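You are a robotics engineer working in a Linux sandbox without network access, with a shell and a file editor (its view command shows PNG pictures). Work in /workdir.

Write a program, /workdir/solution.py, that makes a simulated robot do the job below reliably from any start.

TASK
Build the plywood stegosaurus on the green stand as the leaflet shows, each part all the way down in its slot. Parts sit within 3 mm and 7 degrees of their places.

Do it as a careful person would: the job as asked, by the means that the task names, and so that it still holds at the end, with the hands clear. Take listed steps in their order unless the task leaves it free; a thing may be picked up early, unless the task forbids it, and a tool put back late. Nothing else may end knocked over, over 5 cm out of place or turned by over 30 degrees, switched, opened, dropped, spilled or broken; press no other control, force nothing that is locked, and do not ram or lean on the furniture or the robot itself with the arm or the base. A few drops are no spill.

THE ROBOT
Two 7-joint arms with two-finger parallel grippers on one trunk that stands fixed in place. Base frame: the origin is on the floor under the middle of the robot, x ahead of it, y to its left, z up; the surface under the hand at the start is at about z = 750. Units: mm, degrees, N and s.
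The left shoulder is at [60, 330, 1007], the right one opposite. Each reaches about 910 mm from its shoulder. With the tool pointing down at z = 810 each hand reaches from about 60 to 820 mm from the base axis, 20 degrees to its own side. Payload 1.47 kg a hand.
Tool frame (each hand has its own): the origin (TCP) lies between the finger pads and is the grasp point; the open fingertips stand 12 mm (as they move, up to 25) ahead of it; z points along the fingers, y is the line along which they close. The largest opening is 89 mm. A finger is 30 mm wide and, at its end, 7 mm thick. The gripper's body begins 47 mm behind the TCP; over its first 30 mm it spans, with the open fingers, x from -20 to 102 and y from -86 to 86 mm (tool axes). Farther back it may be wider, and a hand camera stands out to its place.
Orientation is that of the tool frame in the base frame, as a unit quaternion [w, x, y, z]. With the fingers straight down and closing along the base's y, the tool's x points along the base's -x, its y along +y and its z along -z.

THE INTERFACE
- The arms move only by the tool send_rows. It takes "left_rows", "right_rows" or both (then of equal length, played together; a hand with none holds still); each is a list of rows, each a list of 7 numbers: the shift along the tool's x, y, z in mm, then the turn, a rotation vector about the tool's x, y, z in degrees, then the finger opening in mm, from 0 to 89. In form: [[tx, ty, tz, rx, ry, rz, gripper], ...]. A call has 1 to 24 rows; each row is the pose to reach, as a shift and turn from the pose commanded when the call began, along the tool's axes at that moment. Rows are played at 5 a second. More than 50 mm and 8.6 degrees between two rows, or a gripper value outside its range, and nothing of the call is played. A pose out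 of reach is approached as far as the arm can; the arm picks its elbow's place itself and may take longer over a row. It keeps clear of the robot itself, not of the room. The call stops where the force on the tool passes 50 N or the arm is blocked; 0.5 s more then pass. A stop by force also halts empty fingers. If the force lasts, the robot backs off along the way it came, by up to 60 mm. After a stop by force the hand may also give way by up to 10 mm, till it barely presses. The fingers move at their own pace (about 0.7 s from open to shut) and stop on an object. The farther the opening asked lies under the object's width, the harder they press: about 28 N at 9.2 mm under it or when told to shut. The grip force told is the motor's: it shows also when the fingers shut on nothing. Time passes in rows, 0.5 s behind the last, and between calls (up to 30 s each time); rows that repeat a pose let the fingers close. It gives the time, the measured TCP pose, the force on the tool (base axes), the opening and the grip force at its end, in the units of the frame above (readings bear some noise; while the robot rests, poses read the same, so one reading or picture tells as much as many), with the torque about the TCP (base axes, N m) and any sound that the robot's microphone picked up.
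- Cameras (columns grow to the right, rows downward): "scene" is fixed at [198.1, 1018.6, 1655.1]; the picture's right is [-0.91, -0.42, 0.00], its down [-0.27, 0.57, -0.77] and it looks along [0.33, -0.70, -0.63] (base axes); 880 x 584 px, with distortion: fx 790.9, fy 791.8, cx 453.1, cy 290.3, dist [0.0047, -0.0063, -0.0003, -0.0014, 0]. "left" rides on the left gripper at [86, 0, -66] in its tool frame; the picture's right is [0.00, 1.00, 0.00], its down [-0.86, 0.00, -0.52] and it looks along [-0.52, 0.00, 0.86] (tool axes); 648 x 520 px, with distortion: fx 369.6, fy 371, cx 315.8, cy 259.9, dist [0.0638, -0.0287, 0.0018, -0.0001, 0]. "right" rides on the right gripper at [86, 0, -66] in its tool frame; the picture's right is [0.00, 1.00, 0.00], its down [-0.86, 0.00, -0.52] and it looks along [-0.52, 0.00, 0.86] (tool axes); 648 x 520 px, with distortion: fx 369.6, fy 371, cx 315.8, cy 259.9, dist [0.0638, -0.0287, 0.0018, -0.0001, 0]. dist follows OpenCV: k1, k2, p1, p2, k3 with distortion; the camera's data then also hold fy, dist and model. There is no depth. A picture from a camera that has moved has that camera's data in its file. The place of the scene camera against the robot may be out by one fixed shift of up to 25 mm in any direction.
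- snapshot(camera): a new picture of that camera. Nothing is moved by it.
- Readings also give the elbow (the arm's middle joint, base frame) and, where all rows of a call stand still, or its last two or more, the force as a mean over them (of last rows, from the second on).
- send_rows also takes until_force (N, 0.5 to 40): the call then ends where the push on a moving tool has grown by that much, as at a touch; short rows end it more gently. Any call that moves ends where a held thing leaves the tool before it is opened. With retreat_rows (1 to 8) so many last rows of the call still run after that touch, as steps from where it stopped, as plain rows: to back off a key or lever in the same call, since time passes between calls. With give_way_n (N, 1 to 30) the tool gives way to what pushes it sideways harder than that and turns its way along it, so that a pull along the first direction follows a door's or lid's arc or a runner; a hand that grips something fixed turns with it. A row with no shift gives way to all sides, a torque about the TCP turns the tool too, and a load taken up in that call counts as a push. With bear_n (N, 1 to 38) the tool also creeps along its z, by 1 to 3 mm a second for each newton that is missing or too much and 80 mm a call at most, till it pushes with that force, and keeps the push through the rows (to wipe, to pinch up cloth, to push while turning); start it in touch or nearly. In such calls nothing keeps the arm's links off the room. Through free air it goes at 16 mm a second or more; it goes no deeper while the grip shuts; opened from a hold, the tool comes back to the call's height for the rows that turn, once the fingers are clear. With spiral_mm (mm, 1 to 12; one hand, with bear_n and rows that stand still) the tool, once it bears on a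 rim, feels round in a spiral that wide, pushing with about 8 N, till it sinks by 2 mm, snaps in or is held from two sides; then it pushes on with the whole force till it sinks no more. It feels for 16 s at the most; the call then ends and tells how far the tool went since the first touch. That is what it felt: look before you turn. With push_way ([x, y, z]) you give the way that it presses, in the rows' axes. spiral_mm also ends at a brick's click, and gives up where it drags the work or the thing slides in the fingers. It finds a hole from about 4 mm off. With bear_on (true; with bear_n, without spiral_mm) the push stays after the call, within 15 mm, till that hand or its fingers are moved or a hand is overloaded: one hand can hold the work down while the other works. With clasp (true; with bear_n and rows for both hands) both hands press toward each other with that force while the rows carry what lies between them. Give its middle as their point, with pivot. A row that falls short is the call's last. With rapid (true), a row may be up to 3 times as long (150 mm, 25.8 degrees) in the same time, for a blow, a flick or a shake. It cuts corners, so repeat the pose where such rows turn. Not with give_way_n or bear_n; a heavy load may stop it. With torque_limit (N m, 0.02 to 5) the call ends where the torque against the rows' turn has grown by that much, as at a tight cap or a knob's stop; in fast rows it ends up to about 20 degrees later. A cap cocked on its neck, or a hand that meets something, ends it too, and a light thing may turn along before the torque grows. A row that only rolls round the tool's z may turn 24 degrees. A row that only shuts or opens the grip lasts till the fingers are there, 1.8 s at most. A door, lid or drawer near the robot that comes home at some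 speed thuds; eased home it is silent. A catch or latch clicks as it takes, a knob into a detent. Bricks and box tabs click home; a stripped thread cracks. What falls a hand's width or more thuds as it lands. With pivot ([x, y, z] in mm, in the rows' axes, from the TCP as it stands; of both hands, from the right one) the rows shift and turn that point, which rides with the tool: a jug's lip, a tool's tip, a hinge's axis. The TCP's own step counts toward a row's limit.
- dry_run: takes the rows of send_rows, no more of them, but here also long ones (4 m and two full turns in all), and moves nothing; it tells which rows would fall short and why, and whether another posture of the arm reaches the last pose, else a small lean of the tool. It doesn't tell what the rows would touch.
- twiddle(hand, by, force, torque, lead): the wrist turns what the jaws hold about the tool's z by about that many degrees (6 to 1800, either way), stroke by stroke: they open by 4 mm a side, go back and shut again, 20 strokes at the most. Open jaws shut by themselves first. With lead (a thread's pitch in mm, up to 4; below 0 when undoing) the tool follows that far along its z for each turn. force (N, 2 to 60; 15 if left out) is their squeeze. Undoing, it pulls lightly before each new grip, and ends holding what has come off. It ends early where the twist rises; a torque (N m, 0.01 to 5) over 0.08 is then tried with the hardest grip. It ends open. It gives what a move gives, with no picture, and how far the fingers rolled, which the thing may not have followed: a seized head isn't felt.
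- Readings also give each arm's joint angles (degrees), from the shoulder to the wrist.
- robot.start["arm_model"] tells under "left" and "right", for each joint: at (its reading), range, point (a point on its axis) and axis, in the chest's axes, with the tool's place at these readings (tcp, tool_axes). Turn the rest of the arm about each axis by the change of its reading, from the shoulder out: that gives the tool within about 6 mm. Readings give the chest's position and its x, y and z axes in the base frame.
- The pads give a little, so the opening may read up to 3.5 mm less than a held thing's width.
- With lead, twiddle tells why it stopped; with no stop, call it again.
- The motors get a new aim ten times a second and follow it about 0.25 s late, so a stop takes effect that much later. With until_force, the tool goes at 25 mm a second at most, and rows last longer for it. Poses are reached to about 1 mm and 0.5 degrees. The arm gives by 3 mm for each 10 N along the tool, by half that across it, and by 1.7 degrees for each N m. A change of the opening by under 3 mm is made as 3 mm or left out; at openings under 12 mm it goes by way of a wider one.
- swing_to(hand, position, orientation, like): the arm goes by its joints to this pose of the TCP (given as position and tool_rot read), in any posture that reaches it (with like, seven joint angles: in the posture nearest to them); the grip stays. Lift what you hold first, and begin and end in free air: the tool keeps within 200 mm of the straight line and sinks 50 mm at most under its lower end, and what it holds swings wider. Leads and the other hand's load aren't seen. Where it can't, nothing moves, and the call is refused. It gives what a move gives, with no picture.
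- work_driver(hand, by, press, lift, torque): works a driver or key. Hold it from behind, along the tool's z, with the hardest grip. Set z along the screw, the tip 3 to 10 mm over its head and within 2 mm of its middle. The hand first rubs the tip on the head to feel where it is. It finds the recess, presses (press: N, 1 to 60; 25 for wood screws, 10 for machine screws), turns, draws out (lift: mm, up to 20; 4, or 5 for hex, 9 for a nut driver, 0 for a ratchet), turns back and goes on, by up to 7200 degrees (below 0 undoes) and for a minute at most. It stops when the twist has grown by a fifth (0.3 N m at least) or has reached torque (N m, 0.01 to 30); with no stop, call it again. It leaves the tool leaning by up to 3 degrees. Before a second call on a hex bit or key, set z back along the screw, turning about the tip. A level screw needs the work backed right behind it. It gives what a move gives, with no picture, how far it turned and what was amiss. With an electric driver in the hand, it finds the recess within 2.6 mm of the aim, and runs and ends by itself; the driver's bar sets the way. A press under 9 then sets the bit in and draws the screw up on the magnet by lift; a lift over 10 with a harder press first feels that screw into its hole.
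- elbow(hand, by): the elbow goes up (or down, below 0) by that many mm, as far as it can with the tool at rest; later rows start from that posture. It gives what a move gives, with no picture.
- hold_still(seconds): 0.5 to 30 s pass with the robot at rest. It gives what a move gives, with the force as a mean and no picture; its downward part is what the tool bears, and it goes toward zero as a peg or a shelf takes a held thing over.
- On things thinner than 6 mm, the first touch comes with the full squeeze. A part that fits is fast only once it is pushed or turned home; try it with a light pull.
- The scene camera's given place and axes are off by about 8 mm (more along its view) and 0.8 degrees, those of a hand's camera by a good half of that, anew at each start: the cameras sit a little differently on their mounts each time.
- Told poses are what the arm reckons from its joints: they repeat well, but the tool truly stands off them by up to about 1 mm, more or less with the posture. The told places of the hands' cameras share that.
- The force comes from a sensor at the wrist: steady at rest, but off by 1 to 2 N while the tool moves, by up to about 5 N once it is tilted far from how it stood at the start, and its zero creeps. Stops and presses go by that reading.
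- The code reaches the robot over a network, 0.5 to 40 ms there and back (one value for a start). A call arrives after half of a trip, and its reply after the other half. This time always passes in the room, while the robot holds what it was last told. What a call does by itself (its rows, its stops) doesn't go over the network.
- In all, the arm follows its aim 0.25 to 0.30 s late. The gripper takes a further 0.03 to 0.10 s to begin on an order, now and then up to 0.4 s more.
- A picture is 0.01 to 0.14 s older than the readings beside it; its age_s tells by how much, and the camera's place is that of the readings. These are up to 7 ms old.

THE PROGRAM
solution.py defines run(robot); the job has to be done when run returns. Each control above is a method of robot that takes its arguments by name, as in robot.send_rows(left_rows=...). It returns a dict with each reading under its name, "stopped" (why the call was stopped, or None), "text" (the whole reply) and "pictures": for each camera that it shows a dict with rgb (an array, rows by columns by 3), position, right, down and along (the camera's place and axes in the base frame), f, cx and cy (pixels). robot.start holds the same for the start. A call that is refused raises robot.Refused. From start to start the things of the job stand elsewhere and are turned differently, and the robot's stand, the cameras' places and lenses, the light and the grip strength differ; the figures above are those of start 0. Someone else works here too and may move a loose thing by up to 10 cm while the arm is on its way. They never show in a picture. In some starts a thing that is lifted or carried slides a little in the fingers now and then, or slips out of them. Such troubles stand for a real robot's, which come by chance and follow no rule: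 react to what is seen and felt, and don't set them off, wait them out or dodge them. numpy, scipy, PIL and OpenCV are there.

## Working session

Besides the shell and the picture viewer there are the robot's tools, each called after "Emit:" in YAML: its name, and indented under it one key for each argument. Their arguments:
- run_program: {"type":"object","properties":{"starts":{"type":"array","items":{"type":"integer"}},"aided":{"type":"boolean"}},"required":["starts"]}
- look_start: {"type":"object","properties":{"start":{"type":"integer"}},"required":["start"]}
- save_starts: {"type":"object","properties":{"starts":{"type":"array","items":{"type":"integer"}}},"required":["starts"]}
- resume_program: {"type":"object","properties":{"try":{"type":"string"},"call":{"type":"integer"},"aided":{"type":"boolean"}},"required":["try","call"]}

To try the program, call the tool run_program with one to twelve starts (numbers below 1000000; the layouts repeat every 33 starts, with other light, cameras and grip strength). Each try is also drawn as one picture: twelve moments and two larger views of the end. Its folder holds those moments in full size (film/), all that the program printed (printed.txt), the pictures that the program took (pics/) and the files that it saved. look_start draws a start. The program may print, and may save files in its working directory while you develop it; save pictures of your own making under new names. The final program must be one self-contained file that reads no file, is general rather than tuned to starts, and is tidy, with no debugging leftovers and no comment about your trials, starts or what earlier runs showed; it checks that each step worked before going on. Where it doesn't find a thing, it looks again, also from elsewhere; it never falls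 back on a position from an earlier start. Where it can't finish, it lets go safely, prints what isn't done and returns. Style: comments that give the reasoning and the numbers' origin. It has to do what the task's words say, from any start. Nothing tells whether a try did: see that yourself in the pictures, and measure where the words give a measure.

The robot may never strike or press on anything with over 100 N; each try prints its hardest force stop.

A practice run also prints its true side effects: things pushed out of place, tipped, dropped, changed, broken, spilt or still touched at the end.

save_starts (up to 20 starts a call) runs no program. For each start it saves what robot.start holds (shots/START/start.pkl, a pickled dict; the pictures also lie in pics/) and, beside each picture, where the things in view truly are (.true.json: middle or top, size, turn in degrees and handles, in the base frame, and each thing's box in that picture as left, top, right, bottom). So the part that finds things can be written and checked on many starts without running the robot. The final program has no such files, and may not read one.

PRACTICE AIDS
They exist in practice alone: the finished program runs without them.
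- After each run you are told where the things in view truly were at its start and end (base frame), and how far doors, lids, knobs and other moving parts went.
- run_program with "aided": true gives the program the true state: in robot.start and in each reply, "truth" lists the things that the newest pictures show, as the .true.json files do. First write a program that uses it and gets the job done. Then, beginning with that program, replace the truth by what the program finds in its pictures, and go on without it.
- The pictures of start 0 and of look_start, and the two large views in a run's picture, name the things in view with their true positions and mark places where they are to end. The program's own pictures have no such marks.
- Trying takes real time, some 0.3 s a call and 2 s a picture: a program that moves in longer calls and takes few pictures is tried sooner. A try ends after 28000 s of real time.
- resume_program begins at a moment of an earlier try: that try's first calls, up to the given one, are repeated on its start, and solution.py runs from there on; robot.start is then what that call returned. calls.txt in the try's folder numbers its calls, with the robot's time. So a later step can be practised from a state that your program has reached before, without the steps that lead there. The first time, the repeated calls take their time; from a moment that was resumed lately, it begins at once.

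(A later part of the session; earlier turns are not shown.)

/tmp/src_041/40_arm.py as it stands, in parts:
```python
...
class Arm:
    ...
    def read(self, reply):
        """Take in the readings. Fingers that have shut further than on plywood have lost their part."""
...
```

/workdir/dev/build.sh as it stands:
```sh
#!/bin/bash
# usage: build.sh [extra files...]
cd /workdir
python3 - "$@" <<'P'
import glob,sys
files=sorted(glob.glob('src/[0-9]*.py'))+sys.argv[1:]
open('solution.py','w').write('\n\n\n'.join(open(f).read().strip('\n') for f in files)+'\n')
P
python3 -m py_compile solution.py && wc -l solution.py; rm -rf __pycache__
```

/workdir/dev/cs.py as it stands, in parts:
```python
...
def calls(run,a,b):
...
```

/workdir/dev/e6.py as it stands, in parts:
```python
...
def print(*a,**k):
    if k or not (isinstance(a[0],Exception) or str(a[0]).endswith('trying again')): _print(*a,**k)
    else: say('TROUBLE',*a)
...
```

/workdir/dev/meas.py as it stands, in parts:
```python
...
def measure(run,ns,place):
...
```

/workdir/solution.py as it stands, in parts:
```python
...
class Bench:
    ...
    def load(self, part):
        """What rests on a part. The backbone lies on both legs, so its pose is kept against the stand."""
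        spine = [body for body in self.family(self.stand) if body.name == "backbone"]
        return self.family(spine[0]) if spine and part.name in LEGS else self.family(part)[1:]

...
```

```bash
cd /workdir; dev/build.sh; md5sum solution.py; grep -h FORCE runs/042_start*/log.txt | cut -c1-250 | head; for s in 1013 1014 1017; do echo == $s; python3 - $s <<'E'
import sys,pickle,numpy as np,difflib
s=sys.argv[1]
def L(r):
    out=[];t0=0
    for l in open(f'/workdir/runs/{r}_start{s}/calls.txt'):
        p=l.split(); out.append((p[0],float(p[1])-t0,p[3])); t0=float(p[1])
    return out
a,b=L('041'),L('042')
st,log=pickle.load(open(f'/workdir/runs/042_start{s}/rec.pkl','rb'))
F=[(round(float(np.linalg.norm(o[h+'_contact_force'])),1),i+1,h,kw.get('until_force'),o[h+'_position']) for i,(n,kw,o) in enumerate(log) if isinstance(o,dict) and n=='send_rows' for h in('left','right')]
print(sorted(F,reverse=True,key=lambda f:f[0])[:4])
for tag,i1,i2,j1,j2 in difflib.SequenceMatcher(None,[x[2] for x in a],[x[2] for x in b],autojunk=False).get_opcodes():
    if tag!='equal' and i1<330: print(tag,i1+1,[(x[2][:2],round(x[1],1)) for x in a[i1:i2]][:12],j1+1,[(x[2][:2],round(x[1],1)) for x in b[j1:j2]][:12])
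E
grep -n "STEP hind" runs/042_start$s/log.txt | head -1; done
```

```text
2615 solution.py
2ea9ab5b3117cf785890c63d408745ee  solution.py
== 1013
[(3.5, 92, 'left', 30, [540.1, 53.6, 775.1]), (3.4, 59, 'left', 30, [530.1, 196.3, 774.7]), (3.0, 1063, 'right', None, [748.0, -154.7, 772.6]), (2.9, 48, 'left', 30, [498.4, 149.7, 773.9])]
15:[161 298s] STEP hind leg
== 1014
[(2.4, 421, 'left', 5, [412.7, -7.4, 875.4]), (2.2, 16, 'right', None, [491.0, -13.7, 1021.9]), (2.1, 60, 'left', 30, [321.8, 39.1, 774.2]), (1.8, 1066, 'right', None, [503.3, -93.8, 999.1])]
delete 46 [('sw', 2.9), ('se', 5.8), ('se', 2.9), ('se', 8.8), ('se', 0.9), ('se', 0.9), ('se', 1.4), ('sw', 1.3), ('se', 0.8), ('ho', 1.0), ('sn', 0.0)] 46 []
insert 233 [] 222 [('sw', 3.0)]
12:[118 198s] STEP hind leg
== 1017
[(3.8, 114, 'left', 30, [386.6, 64.8, 775.3]), (3.7, 315, 'left', 3.5, [458.4, 29.1, 894.5]), (3.4, 81, 'left', 30, [545.4, 58.0, 774.8]), (3.3, 125, 'left', 30, [456.6, 172.0, 774.4])]
delete 45 [('sw', 2.6), ('se', 5.8), ('se', 2.9), ('se', 3.8), ('se', 0.8), ('se', 0.9), ('se', 1.4), ('sw', 1.5), ('se', 0.8), ('ho', 1.0), ('sn', 0.0)] 45 []
insert 225 [] 214 [('se', 0.7), ('se', 1.8), ('se', 1.1)]
delete 271 [('se', 0.8), ('se', 1.7), ('se', 1.2)] 263 []
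insert 310 [] 299 [('se', 1.1), ('ho', 1.1), ('sn', 0.0), ('ho', 1.2), ('sn', 0.1), ('se', 1.8), ('se', 3.3), ('se', 1.0), ('se', 1.5), ('se', 0.8), ('se', 1.2), ('se', 0.8)]
16:[183 358s] STEP hind leg
```

```bash
cd /workdir && md5sum solution.py /tmp/final_candidate_2.py && ls && cat src/60_stand.py
```

```text
2ea9ab5b3117cf785890c63d408745ee  solution.py
2ea9ab5b3117cf785890c63d408745ee  /tmp/final_candidate_2.py
dev
log.txt
pics
rec.pkl
runs
shots
solution.py
src
start0


# ----------------------------------------------------------------------------------------------
# Bringing the stand into reach. Each rack is in reach of one arm only, so the stand has to be where
# both can work on it: crosswise in front of the robot. At 110 mm it is too wide to grip; it is pushed.
# ----------------------------------------------------------------------------------------------

WORK_X, WORK_Y, WORK_HEADING = 440.0, 30.0, -90.0  # both hands reach head and tail there, upright
NEAREST_X = 310.0  # nothing is pushed nearer to the robot, as the table ends 30 mm or more from there
RUN_UP = 12.0  # the fingers come down this far from the stand


def stand_pushes():
    """Each push as the hand's pose in the stand's frame and the stand's motion per mm.

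    The open fingers touch at two points 96 mm apart, so the stand keeps square with the hand.
    That holds for straight pushes, and for turns about a point 170 mm from its middle.
    """
    hand = shift(z=4 + finger_lead(WIDE_OPEN)) @ DOWN
    for half in (0, 180):
        side, end = turn(z=half + 90), turn(z=half)
        for slant in (0, 20, -20):
            yield side @ shift(x=-70) @ hand, np.r_[(side @ turn(z=slant))[:2, 0], 0]
        yield end @ shift(x=-143) @ hand, np.r_[end[:2, 0], 0]
        for way in (1, -1):
            yield side @ shift(-70, -52 * way) @ hand, np.r_[side[:2, 0], way * np.degrees(1 / 170)]


def pushed(motion, length):
    """Where the stand gets to, in its own frame, after that many mm."""
    angle = motion[2] * length
    chord = length * np.sinc(angle / 360)
    return turn(z=angle / 2) @ shift(*(motion[:2] * chord)) @ turn(z=angle / 2)


def stand_room(pose, dots):
    """The distance from the stand's rim (a box with corners of radius 30) to the nearest dot."""
    out = np.maximum(np.abs(carry(inverse(pose), dots)[:, :2]) - (105, 25), 0)
    return np.linalg.norm(out, axis=1).min() - 30


def work_place(dots):
    """The free place nearest to the best one, with room round it for head and tail too."""
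    def demerit(offset):
        pose = shift(WORK_X + offset[0], WORK_Y + offset[1], TABLE) @ turn(z=WORK_HEADING)
        room = min(stand_room(pose @ shift(x), dots) for x in (-100, 0, 40))
        return np.hypot(*offset) + 10 * max(40 - room, 0), pose
    return min(map(demerit, itertools.product(range(-60, 61, 20), range(-60, 101, 20))),
               key=lambda result: result[0])[1]


def plan_push(bench, stand, goal, others):
    """The first push of a short series that takes the stand to the goal: the arm and its poses.

    A best-first search; a push is checked only when its turn comes, as checking is the slow part.
    """
    dots = np.vstack([carry(body.pose, body.dots) for body in others])
    dots = dots[dots[:, 2] < TABLE + 60]
    spaces = [Space(arm, others).opened(WIDE_OPEN) for arm in bench.arms.values()]
    rim = bench.stand.slabs[0].corners()
    pushes = list(itertools.product(stand_pushes(), (12, 25, 50, 90, 140, 200)))

    def remaining(pose):
        return (np.linalg.norm(pose[:2, 3] - goal[:2, 3])
                + 2.5 * abs(wrap(heading(pose) - heading(goal))))

    def carry_out(pose, hand, motion, length):
        """The arm that can make this push, with its poses; or None."""
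        way = [pose @ pushed(motion, mm) for mm in np.linspace(0, length, length // 25 + 2)]
        # Neither other things nor the table's edge may come too near, or nearer than they are.
        rooms = np.array([(stand_room(at, dots) - 10, carry(at, rim)[:, 0].min() - NEAREST_X) for at in way])
        if (rooms < np.minimum(rooms[0] - 2, 0)).any():
            return None
        nearer = sorted(spaces, key=lambda space: np.linalg.norm(space.arm.chain.shoulder - (pose @ hand)[:3, 3]))
        for space, half in itertools.product(nearer, (0, 180)):
            poses = [at @ turn(z=half) for at in [pose @ hand @ shift(x=RUN_UP)] + [at @ hand for at in way]]
            joints = None
            for at in [shift(z=60) @ poses[0]] + poses:
                joints = space.arm.chain.solve(at, joints) if space.to_things(at) > 3.5 else None
                if joints is None:
                    break
            else:
                return space.arm, poses
        return None

    queue, seen, order = [(0, 0, 0, stand, None, None)], set(), itertools.count(1)
    while queue and len(seen) < 600:
        _, _, spent, pose, push, first = heapq.heappop(queue)
        after = pose @ pushed(push[0][1], push[1]) if push else pose
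        cell = (*np.rint(after[:2, 3] / 15), round(heading(after) / 5))
        step = cell not in seen and (push is None or carry_out(pose, *push[0], push[1]))
        if not step:
            continue
        seen.add(cell)
        first = first or (push and step)
        if push and remaining(after) < 18:
            return first
        for (hand, motion), length in pushes:
            cost = spent + 45 + remaining(after @ pushed(motion, length))
            heapq.heappush(queue, (cost, next(order), spent + 45, after, ((hand, motion), length), first))
    return None


def sight_stand(bench, arms, slack):
    """Look where the stand is now, with the first of these arms that gets a view of it."""
    rim = carry(bench.stand.pose, [(x, y, 20) for x, y in bench.stand.slabs[0].outline])
    choices = [(away, bearing, elevation, 180) for away, elevation in ((330, 70), (400, 80))
               for bearing in (0, 60, -60, 120, -120)]
    views = (bench.look_at(arm, rim, choices) for arm in arms)
    return bench.check(bench.stand, next(filter(None, views), None), slack)


def bring_stand(bench):
    """Push, look and plan anew, till the stand is within 22 mm and 6 degrees of the work place."""
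    stand = bench.stand
    for _ in range(20):
        others = [body for body in bench.obstacles if stand not in body.lineage()]
        goal = work_place(np.vstack([carry(body.pose, body.dots) for body in others]))
        apart, askew = distance(stand.pose, goal)
        if apart < 22 and askew < 6:
            return
        push = plan_push(bench, stand.pose, goal, others)
        if push is None:
            break
        arm, poses = push
        bench.go(arm.other, resting_pose(arm.other))
        bench.go(arm, shift(z=60) @ poses[0])
        # The hand rises as it pushes: pads that bear down on the stand's side wedge it to the table.
        if arm.move(poses[0], until_force=8):
            rises = np.linspace(0, 8, len(poses) - 1)
            arm.move(*(shift(z=rise) @ pose for rise, pose in zip(rises, poses[1:])), until_force=30)
            reached = arm.pose @ inverse(poses[1]) @ stand.pose
            stand.put(shift(*reached[:2, 3], TABLE) @ turn(z=heading(reached)))
            arm.move(arm.pose @ inverse(poses[1]) @ poses[0])
        arm.move(shift(z=60) @ arm.pose)
        sight_stand(bench, (arm, arm.other), slack=10)
    if apart > 100 or askew > 20:
        raise Failed("the stand can't be brought into reach of both hands")
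```

```bash
cd /workdir && cat dev/e12.py; echo ----; cat dev/ends.py; echo ----; cat dev/meas.py; echo ----; cat dev/build.sh; ls -d */ | head -50
```

```text
# ---- dev: tell of force stops and of high forces
_rd=Arm.read
def _read(s,reply):
    import sys
    f=np.linalg.norm(reply.get(s.side+'_contact_force',[0,0,0])); st=reply.get('stopped')
    if REC and (f>20 or st and 'limit' in st):
        fr=sys._getframe(1); ch=[]
        while fr and len(ch)<6: ch.append(f'{fr.f_code.co_name}:{fr.f_lineno}'); fr=fr.f_back
        say('FORCE',s.side,reply[s.side+'_contact_force'],reply[s.side+'_position'],st,ch)
    return _rd(s,reply)
Arm.read=_read
----
"""ends RUN : the last inspection views of each start, side by side"""
exec(open('/workdir/dev/cs.py').read())
ims=[]
for run in sorted(glob.glob(f'/workdir/runs/{int(sys.argv[1]):03d}_start*')):
    run=os.path.basename(run)
    if len(sys.argv)>2 and run.split('start')[1] not in sys.argv[2:]: continue
    f=sorted(glob.glob(f'/workdir/runs/{run}/pics/*.png'),key=lambda f:int(os.path.basename(f).split('_')[0]))[-4:]
    for k in (0,2):
        im=cv2.imread(f[k])[::-1,::-1][150:470,60:600].copy(); im=cv2.resize(im,None,fx=.72,fy=.72,interpolation=cv2.INTER_AREA); cv2.putText(im,run[4:],(5,20),0,.6,(0,255,255),2); ims.append(im)
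sheet(ims,4)
----
"""exec: measure(run, picture numbers or None for the last four, stand (x,y,yaw)) -> independent fit of each part to its seat"""
exec(open('/workdir/dev/lib.py').read())
import json,os
def jview(f):
    p=json.load(open(f[:-4]+'.json')); p['rgb']=cv2.imread(f)[:,:,::-1].copy()
    side='left' if 'left' in f else 'right'
    local=from_axes((86,0,-66),[(0,1,0),(-.857,0,-.515),(-.515,0,.857)])
    v=View(p,camera_pose(p)@inverse(local),Body('mount',local=local))
    v.hands=[Body('hand',[box(*s,'hand') for s in hand_boxes(88.7)[1:]+(-2,2,-2,2,-2,2)],v.tool)]
    return v
def model(x,y,yaw,upto=99):
    stand=Body('stand',stand_slabs(),local=shift(x,y,TABLE)@turn(z=yaw)); parts=[]
    for kind,on,seat in leaflet_steps()[:upto]: parts.append(Body(kind,part_slabs(kind),stand if on is None else parts[on],seat))
    return stand,parts
def pics_of(run,ns=None):
    fs=sorted(glob.glob(f'/workdir/runs/{run}/pics/*.png'),key=lambda f:int(os.path.basename(f).split('_')[0]))
    return fs[-4:] if ns is None else [f for f in fs if int(os.path.basename(f).split('_')[0]) in ns]
def measure(run,ns,place):
    views=[jview(f) for f in pics_of(run,ns)]; stand,parts=model(*place); seats=[p.pose for p in parts]
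    for lee,reach in (((5,5,8,.6,.6,.6),(20,12,8,4)),((2,2,3,.3,.3,.3),(6,3,2))):
        Fit(views,[stand]+parts,[],{v.tool:lee for v in views},reach)
    free={**{v.tool:(2,2,3,.3,.3,.3) for v in views},**{p:(2,2,3,3,3,3) for p in parts}}
    fit=Fit(views,[stand]+parts,[],free,(10,6,3,2))
    out=[]
    for p,s in zip(parts,seats):
        mid=(p.corners.min(0)+p.corners.max(0))/2
        out.append((p.name,np.linalg.norm(carry(p.pose,mid)-carry(s,mid)),distance(s,p.pose)[1],fit.matched(p),to_step(inverse(s)@p.pose)))
    return out,fit,views,stand,parts
----
#!/bin/bash
# usage: build.sh [extra files...]
cd /workdir
python3 - "$@" <<'P'
import glob,sys
files=sorted(glob.glob('src/[0-9]*.py'))+sys.argv[1:]
open('solution.py','w').write('\n\n\n'.join(open(f).read().strip('\n') for f in files)+'\n')
P
python3 -m py_compile solution.py && wc -l solution.py; rm -rf __pycache__
dev/
pics/
runs/
shots/
src/
start0/
```

```bash
cd /workdir && for s in 1014 1017 1013; do echo == $s; sed -n 36,70p runs/041_start$s/calls.txt | cut -c1-200; done; ls runs/041_start1014; cat runs/041_start1014/printed.txt
```

```text
== 1014
36 62.5 s hold_still
37 62.5 s snapshot
38 64.1 s send_rows
39 67.2 s swing_to
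40 68.1 s send_rows
41 69.1 s hold_still
42 69.1 s snapshot
43 81.4 s send_rows
44 85.2 s swing_to
45 86.0 s send_rows
46 88.9 s swing_to
47 94.7 s send_rows
48 97.6 s send_rows
49 106.4 s send_rows
50 107.3 s send_rows
51 108.2 s send_rows
52 109.6 s send_rows
53 110.9 s swing_to
54 111.7 s send_rows
55 112.7 s hold_still
56 112.7 s snapshot
57 117.3 s swing_to
58 123.1 s send_rows
59 126.0 s send_rows
60 128.2 s send_rows
61 128.9 s send_rows
62 129.9 s send_rows
63 131.4 s send_rows
64 135.5 s swing_to
65 136.3 s send_rows
66 137.3 s hold_still
67 137.3 s snapshot
68 141.9 s swing_to
69 147.7 s send_rows
70 150.7 s send_rows
== 1017
36 68.7 s snapshot
37 69.7 s send_rows
38 72.1 s swing_to
39 72.8 s send_rows
40 73.9 s hold_still
41 73.9 s snapshot
42 87.5 s send_rows
43 91.3 s swing_to
44 92.1 s send_rows
45 94.7 s swing_to
46 100.5 s send_rows
47 103.4 s send_rows
48 107.2 s send_rows
49 108.0 s send_rows
50 108.9 s send_rows
51 110.3 s send_rows
52 111.8 s swing_to
53 112.6 s send_rows
54 113.6 s hold_still
55 113.6 s snapshot
56 117.5 s swing_to
57 123.3 s send_rows
58 126.2 s send_rows
59 138.2 s send_rows
60 139.1 s send_rows
61 140.1 s send_rows
62 141.5 s send_rows
63 143.5 s swing_to
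64 144.3 s send_rows
65 145.3 s hold_still
66 145.3 s snapshot
67 149.1 s swing_to
68 154.9 s send_rows
69 157.8 s send_rows
70 160.0 s send_rows
== 1013
36 75.7 s snapshot
37 76.5 s send_rows
38 78.8 s swing_to
39 79.6 s send_rows
40 80.6 s hold_still
41 80.6 s snapshot
42 93.2 s send_rows
43 97.0 s swing_to
44 97.7 s send_rows
45 101.1 s swing_to
46 106.8 s send_rows
47 109.8 s send_rows
48 116.4 s send_rows
49 117.2 s send_rows
50 118.1 s send_rows
51 119.6 s send_rows
52 122.0 s swing_to
53 122.8 s send_rows
54 123.8 s hold_still
55 123.9 s snapshot
56 126.8 s swing_to
57 132.6 s send_rows
58 135.6 s send_rows
59 147.6 s send_rows
60 148.5 s send_rows
61 149.6 s send_rows
62 151.0 s send_rows
63 152.3 s swing_to
64 153.0 s send_rows
65 154.1 s hold_still
66 154.1 s snapshot
67 156.0 s swing_to
68 161.8 s send_rows
69 164.8 s send_rows
70 168.6 s send_rows
calls.txt
film
film.png
pics
printed.txt
solution.py
The stegosaurus is built.
```

```bash
cd /workdir && export OMP_NUM_THREADS=1 && python3 dev/ends.py 041 && cat > /tmp/m41.py <<'E'
exec(open('/workdir/dev/meas.py').read())
P={1013:(447,80,-92),1014:(399,47,-90),1015:(450,20,-89),1016:(443,32,-92),1017:(457,25,-89),1018:(441,6,-89),1019:(429,33,-90),1020:(450,30,-91),1021:(433,32,-94),1022:(436,21,-90),1023:(443,28,-93),1036:(447,41,-95)}
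for s,p in P.items():
    out,*_=measure(f'041_start{s}',None,p)
    print(s,' | '.join(f'{n[:8]} {d:.1f}/{a:.1f}/{m:.2f}' for n,d,a,m,_ in out),flush=True)
E
python3 /tmp/m41.py
```

```text
1013 hind leg 0.2/0.4/0.84 | foreleg 0.3/0.2/0.89 | backbone 0.3/0.0/0.75 | long rib 0.4/0.9/0.85 | plain ri 0.6/0.1/0.80 | plain ri 0.1/0.3/0.77 | short ri 0.9/0.8/0.76 | short ri 0.9/0.3/0.76 | wide rin 0.4/0.1/0.79 | wide rin 0.2/0.4/0.80 | narrow r 0.3/0.4/0.72 | spike fo 0.5/0.2/0.75 | spike fo 0.5/0.1/0.77 | large pl 0.4/1.1/0.84 | large pl 0.5/0.3/0.87 | small pl 1.2/0.4/0.75 | small pl 1.0/1.3/0.88 | small pl 0.8/1.1/0.78 | small pl 0.9/0.7/0.83 | skull 0.0/0.8/0.85
1014 hind leg 0.1/0.2/0.84 | foreleg 0.4/0.1/0.93 | backbone 0.2/0.0/0.83 | long rib 0.2/2.0/0.83 | plain ri 0.6/0.2/0.78 | plain ri 0.1/0.1/0.75 | short ri 1.0/0.2/0.76 | short ri 0.9/1.2/0.76 | wide rin 0.5/0.1/0.85 | wide rin 0.2/0.2/0.67 | narrow r 0.4/0.3/0.68 | spike fo 0.5/0.1/0.77 | spike fo 0.6/0.2/0.77 | large pl 0.5/1.9/0.87 | large pl 0.7/0.7/0.84 | small pl 1.2/0.4/0.77 | small pl 1.1/0.9/0.83 | small pl 0.8/1.4/0.82 | small pl 0.9/0.5/0.74 | skull 0.3/0.5/0.90
1015 hind leg 0.3/0.2/0.81 | foreleg 0.3/0.0/0.93 | backbone 0.3/0.2/0.78 | long rib 0.3/0.7/0.82 | plain ri 0.7/0.1/0.84 | plain ri 0.2/0.3/0.79 | short ri 1.0/1.9/0.79 | short ri 0.8/0.8/0.77 | wide rin 0.5/0.1/0.79 | wide rin 0.8/0.6/0.69 | narrow r 0.6/0.2/0.75 | spike fo 0.7/0.6/0.78 | spike fo 0.9/0.5/0.81 | large pl 0.2/1.4/0.87 | large pl 0.2/0.3/0.83 | small pl 1.3/1.9/0.83 | small pl 1.0/0.4/0.85 | small pl 0.9/0.3/0.85 | small pl 0.6/0.8/0.84 | skull 0.8/3.6/0.89
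1016 hind leg 0.4/0.2/0.85 | foreleg 0.1/0.2/0.93 | backbone 0.4/0.2/0.80 | long rib 0.6/0.2/0.83 | plain ri 0.5/0.4/0.83 | plain ri 0.4/0.3/0.80 | short ri 1.1/0.5/0.78 | short ri 0.7/0.2/0.72 | wide rin 0.3/0.2/0.82 | wide rin 0.7/0.4/0.80 | narrow r 0.7/0.3/0.67 | spike fo 0.7/0.3/0.69 | spike fo 0.9/0.1/0.70 | large pl 0.4/0.5/0.84 | large pl 0.6/0.3/0.85 | small pl 1.1/0.7/0.82 | small pl 1.0/0.7/0.86 | small pl 0.7/0.6/0.72 | small pl 0.9/0.2/0.81 | skull 0.3/0.3/0.90
1017 hind leg 0.3/0.1/0.86 | foreleg 0.5/0.1/0.87 | backbone 0.3/0.1/0.76 | long rib 0.4/0.3/0.80 | plain ri 0.9/0.2/0.80 | plain ri 0.2/0.2/0.78 | short ri 1.2/0.4/0.75 | short ri 0.8/0.3/0.73 | wide rin 0.7/0.4/0.76 | wide rin 0.5/0.5/0.72 | narrow r 0.6/0.1/0.62 | spike fo 0.4/0.3/0.83 | spike fo 0.5/0.2/0.86 | large pl 0.3/0.3/0.81 | large pl 0.4/0.4/0.85 | small pl 1.4/0.5/0.78 | small pl 1.2/0.1/0.84 | small pl 1.0/0.3/0.84 | small pl 1.1/0.4/0.83 | skull 0.7/3.6/0.89
1018 hind leg 0.2/0.2/0.83 | foreleg 0.2/0.1/0.92 | backbone 0.3/0.1/0.74 | long rib 0.5/0.1/0.87 | plain ri 0.5/0.1/0.86 | plain ri 0.4/0.1/0.81 | short ri 1.0/0.2/0.76 | short ri 0.7/0.4/0.77 | wide rin 0.4/0.1/0.82 | wide rin 0.1/0.2/0.70 | narrow r 0.5/0.2/0.65 | spike fo 0.8/0.2/0.67 | spike fo 0.5/0.4/0.71 | large pl 0.5/0.9/0.86 | large pl 0.4/0.9/0.86 | small pl 1.1/0.2/0.83 | small pl 1.0/0.2/0.84 | small pl 0.8/0.3/0.83 | small pl 0.6/0.5/0.88 | skull 0.7/3.9/0.92
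1019 hind leg 0.4/0.1/0.87 | foreleg 0.4/0.1/0.90 | backbone 0.4/0.1/0.77 | long rib 0.2/0.8/0.85 | plain ri 0.6/0.3/0.84 | plain ri 0.1/0.3/0.81 | short ri 1.1/1.9/0.78 | short ri 0.9/0.9/0.78 | wide rin 0.3/0.1/0.83 | wide rin 0.6/0.2/0.76 | narrow r 0.2/0.3/0.65 | spike fo 0.2/0.4/0.57 | spike fo 0.5/0.2/0.71 | large pl 0.3/0.9/0.81 | large pl 0.6/0.4/0.82 | small pl 1.3/2.0/0.82 | small pl 1.2/0.6/0.62 | small pl 1.1/0.9/0.88 | small pl 1.1/0.4/0.83 | skull 1.0/3.9/0.88
1020 hind leg 0.4/0.2/0.81 | foreleg 0.3/0.1/0.91 | backbone 0.3/0.2/0.75 | long rib 0.3/0.7/0.83 | plain ri 0.6/0.2/0.78 | plain ri 0.3/0.3/0.74 | short ri 0.9/0.4/0.77 | short ri 0.9/3.0/0.76 | wide rin 0.3/0.3/0.79 | wide rin 0.3/0.1/0.68 | narrow r 0.6/0.5/0.71 | spike fo 0.5/0.5/0.77 | spike fo 0.5/0.4/0.80 | large pl 0.2/0.3/0.86 | large pl 0.1/0.9/0.85 | small pl 1.2/0.5/0.82 | small pl 1.1/0.2/0.87 | small pl 1.0/3.8/0.86 | small pl 1.4/0.7/0.79 | skull 0.5/3.9/0.87
1021 hind leg 0.2/0.2/0.82 | foreleg 0.4/0.2/0.91 | backbone 0.2/0.2/0.79 | long rib 0.2/0.3/0.83 | plain ri 0.7/0.3/0.79 | plain ri 0.4/0.4/0.77 | short ri 1.1/0.9/0.79 | short ri 0.9/2.2/0.75 | wide rin 1.1/0.4/0.87 | wide rin 0.3/0.4/0.66 | narrow r 0.2/0.3/0.64 | spike fo 0.5/0.2/0.69 | spike fo 0.6/0.1/0.77 | large pl 0.2/0.6/0.85 | large pl 0.1/0.3/0.86 | small pl 1.1/0.5/0.76 | small pl 1.2/0.9/0.85 | small pl 1.1/1.0/0.82 | small pl 1.0/2.6/0.81 | skull 0.9/3.9/0.92
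1022 hind leg 0.2/0.4/0.83 | foreleg 0.3/0.2/0.91 | backbone 0.4/0.3/0.74 | long rib 0.5/1.8/0.84 | plain ri 0.7/0.2/0.77 | plain ri 0.2/0.4/0.72 | short ri 1.0/0.8/0.73 | short ri 0.9/0.5/0.73 | wide rin 0.5/0.3/0.83 | wide rin 0.6/0.7/0.69 | narrow r 0.6/0.6/0.66 | spike fo 0.5/0.5/0.81 | spike fo 0.5/0.5/0.80 | large pl 0.4/2.3/0.88 | large pl 0.6/0.5/0.84 | small pl 1.2/0.4/0.78 | small pl 1.1/0.1/0.90 | small pl 1.0/0.6/0.84 | small pl 0.7/0.7/0.71 | skull 0.6/0.9/0.89
1023 hind leg 0.4/0.1/0.84 | foreleg 0.3/0.0/0.92 | backbone 0.4/0.1/0.83 | long rib 0.3/0.2/0.82 | plain ri 0.6/0.2/0.77 | plain ri 0.3/0.3/0.75 | short ri 1.2/0.3/0.76 | short ri 0.8/0.3/0.77 | wide rin 0.2/0.1/0.81 | wide rin 0.5/0.1/0.74 | narrow r 0.6/0.2/0.61 | spike fo 0.7/0.4/0.71 | spike fo 0.3/0.4/0.73 | large pl 0.1/0.2/0.81 | large pl 0.3/0.2/0.82 | small pl 1.3/0.8/0.79 | small pl 1.2/0.3/0.75 | small pl 0.9/0.8/0.74 | small pl 0.9/0.5/0.79 | skull 0.6/3.9/0.90
1036 hind leg 0.1/0.4/0.86 | foreleg 0.4/0.1/0.92 | backbone 0.1/0.2/0.82 | long rib 0.2/0.2/0.83 | plain ri 0.7/0.1/0.82 | plain ri 0.2/0.2/0.76 | short ri 1.1/0.3/0.84 | short ri 1.0/1.9/0.78 | wide rin 0.9/0.2/0.83 | wide rin 0.6/0.2/0.69 | narrow r 0.7/0.2/0.61 | spike fo 0.2/0.7/0.78 | spike fo 0.3/0.2/0.78 | large pl 0.2/0.2/0.84 | large pl 0.3/0.4/0.89 | small pl 1.3/0.5/0.82 | small pl 1.2/0.4/0.88 | small pl 1.1/2.0/0.85 | small pl 1.1/0.6/0.85 | skull 1.2/3.9/0.93
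```

View /workdir/pics/a.png

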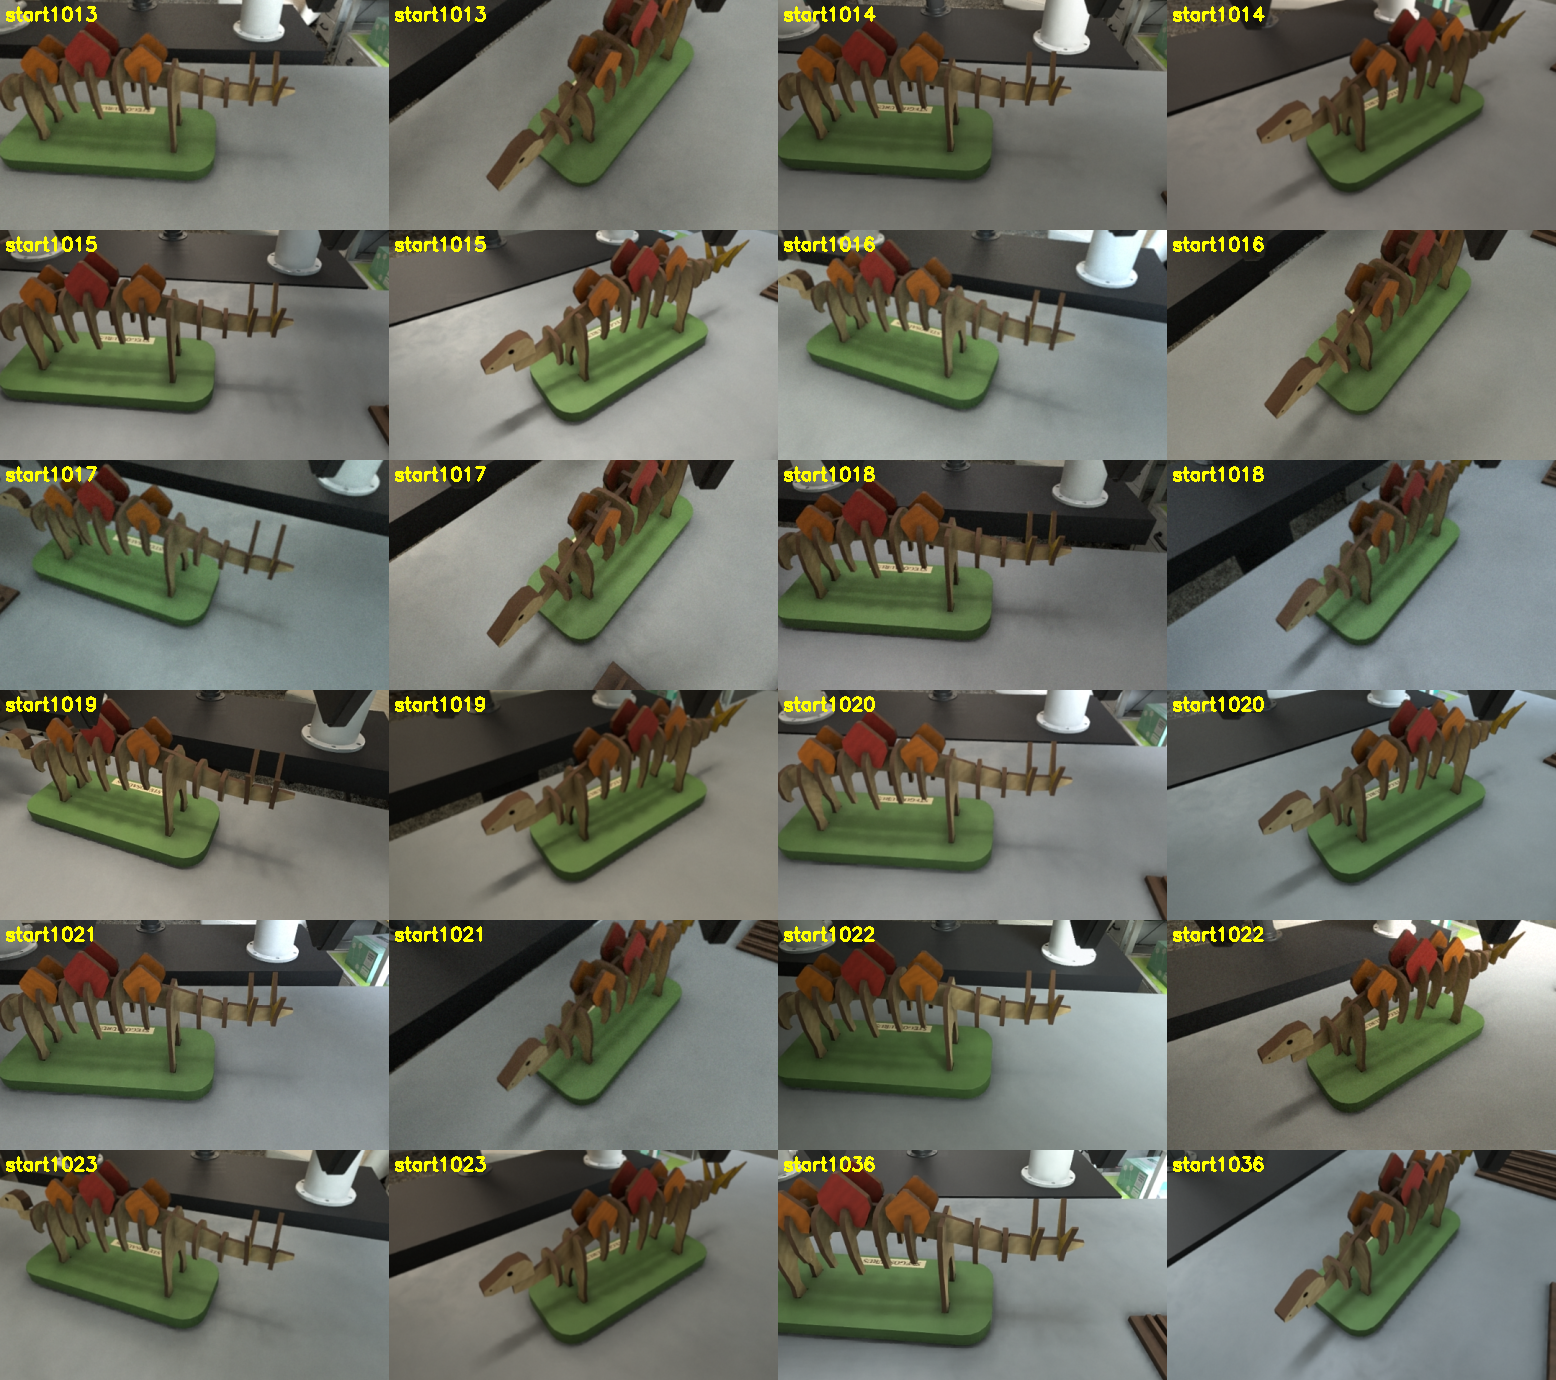

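```bash
cd /workdir && cat > solution.py <<'E'
def run(robot):
    s = robot.start
    print({k: s[k] for k in s if k in ("t", "stopped", "left_position", "right_position", "left_contact_force", "right_contact_force")})
    print(s.get("text", "")[:900])
E
```

```text
(no output)
```

Emit:
resume_program:
  try: "041_start1014"
  call: 49

```text
start 1014: the program ran to its end; ended at 106 s after 0 calls; force stops 0; side effects: none; picture: runs/043_start1014/film.png
truly, at the start (base frame, mm): model stand middle [491.0, 106.0, 760.0], turned -43.0 degrees; hind leg frame middle [666.0, 526.0, 815.0], turned 3.0 degrees; foreleg frame middle [671.0, 446.0, 808.0], turned 3.0 degrees; short rib middle [489.0, 395.0, 787.0], turned 3.0 degrees; small back plate middle [585.0, -146.0, 779.0], turned -87.0 degrees; small back plate middle [639.0, -223.0, 779.0], turned -87.0 degrees; plain rib middle [574.0, 520.0, 790.0], turned 3.0 degrees; long rib middle [669.0, 486.0, 796.0], turned 3.0 degrees; large back plate middle [589.0, -226.0, 784.0], turned -87.0 degrees; large back plate middle [685.0, -141.0, 784.0], turned -87.0 degrees; plain rib middle [673.0, 406.0, 790.0], turned 3.0 degrees; short rib middle [577.0, 481.0, 787.0], turned 3.0 degrees; small back plate middle [635.0, -143.0, 779.0], turned -87.0 degrees; small back plate middle [689.0, -221.0, 779.0], turned -87.0 degrees; wide bone ring middle [487.0, 435.0, 777.0], turned 3.0 degrees; wide bone ring middle [581.0, 401.0, 777.0], turned 3.0 degrees
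truly, at the end (base frame, mm): model stand middle [366.0, 51.0, 760.0], turned -90.0 degrees; hind leg frame middle [666.0, 526.0, 815.0], turned 3.0 degrees; foreleg frame middle [671.0, 446.0, 808.0], turned 3.0 degrees; short rib middle [489.0, 395.0, 787.0], turned 3.0 degrees; small back plate middle [585.0, -146.0, 779.0], turned -87.0 degrees; small back plate middle [639.0, -223.0, 779.0], turned -87.0 degrees; plain rib middle [574.0, 520.0, 790.0], turned 3.0 degrees; long rib middle [669.0, 486.0, 796.0], turned 3.0 degrees; large back plate middle [589.0, -226.0, 784.0], turned -87.0 degrees; large back plate middle [685.0, -141.0, 784.0], turned -87.0 degrees; plain rib middle [673.0, 406.0, 790.0], turned 3.0 degrees; short rib middle [577.0, 481.0, 787.0], turned 3.0 degrees; small back plate middle [635.0, -143.0, 779.0], turned -87.0 degrees; small back plate middle [689.0, -221.0, 779.0], turned -87.0 degrees; wide bone ring middle [487.0, 435.0, 777.0], turned 3.0 degrees; wide bone ring middle [581.0, 401.0, 777.0], turned 3.0 degrees
{'stopped': None, 't': 106.4, 'left_position': [436.2, -0.0, 775.8], 'left_contact_force': [2.2, -0.1, 0.6], 'right_position': [330.7, -495.7, 1039.9], 'right_contact_force': [0.2, 0.1, -0.2]}
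t: 106.4
left_position: [436.2, -0.0, 775.8]
left_tool_rot: [0.002, 1.0, 0.001, -0.001]
left_contact_force: [2.2, -0.1, 0.6]
left_wrist_torque: [0.01, 0.01, -0.06]
left_finger_gap: 88.7
left_gripper_force: 0.4
left_joint angles: [28.4, 23.5, 12.9, 121.6, -8.5, 35.7, 47.3]
left_elbow: [197.9, 242.1, 1255.1]
right_position: [330.7, -495.7, 1039.9]
right_tool_rot: [0.001, 1.0, 0.002, 0.0]
right_contact_force: [0.2, 0.1, -0.2]
right_wrist_torque: [-0.01, 0.02, -0.01]
right_finger_gap: 88.7
right_gripper_force: 0.0
right_joint angles: [-31.1, -31.9, -0.3, 134.1, -0.2, 77.7, -31.6]
right_elbow: [-34.0, -273.0, 1284.1]
left joints allow a turn about the tool's z of: [260.0, -170.0]
chest position: [0.2, -0.1, 1007.0]
chest axes: [[1.0, 0.0, -0.0001], [0.0, 1.0, 0.0], [0.0001, 0.0, 1.0]]
```

```bash
cd /workdir && cat solution.py && ls runs | tail -5 && cat runs/043_start1014/calls.txt | tail -5; wc -l runs/041_start101[347]/calls.txt runs/042_start*/calls.txt
```

```text
def run(robot):
    s = robot.start
    print({k: s[k] for k in s if k in ("t", "stopped", "left_position", "right_position", "left_contact_force", "right_contact_force")})
    print(s.get("text", "")[:900])
041_start1036
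042_start1013
042_start1014
042_start1017
043_start1014
45 86.0 s send_rows
46 88.9 s swing_to
47 94.7 s send_rows
48 97.6 s send_rows
49 106.4 s send_rows
  1154 runs/041_start1013/calls.txt
  1085 runs/041_start1014/calls.txt
  1151 runs/041_start1017/calls.txt
  1150 runs/042_start1013/calls.txt
  1077 runs/042_start1014/calls.txt
  1190 runs/042_start1017/calls.txt
  6807 total
```

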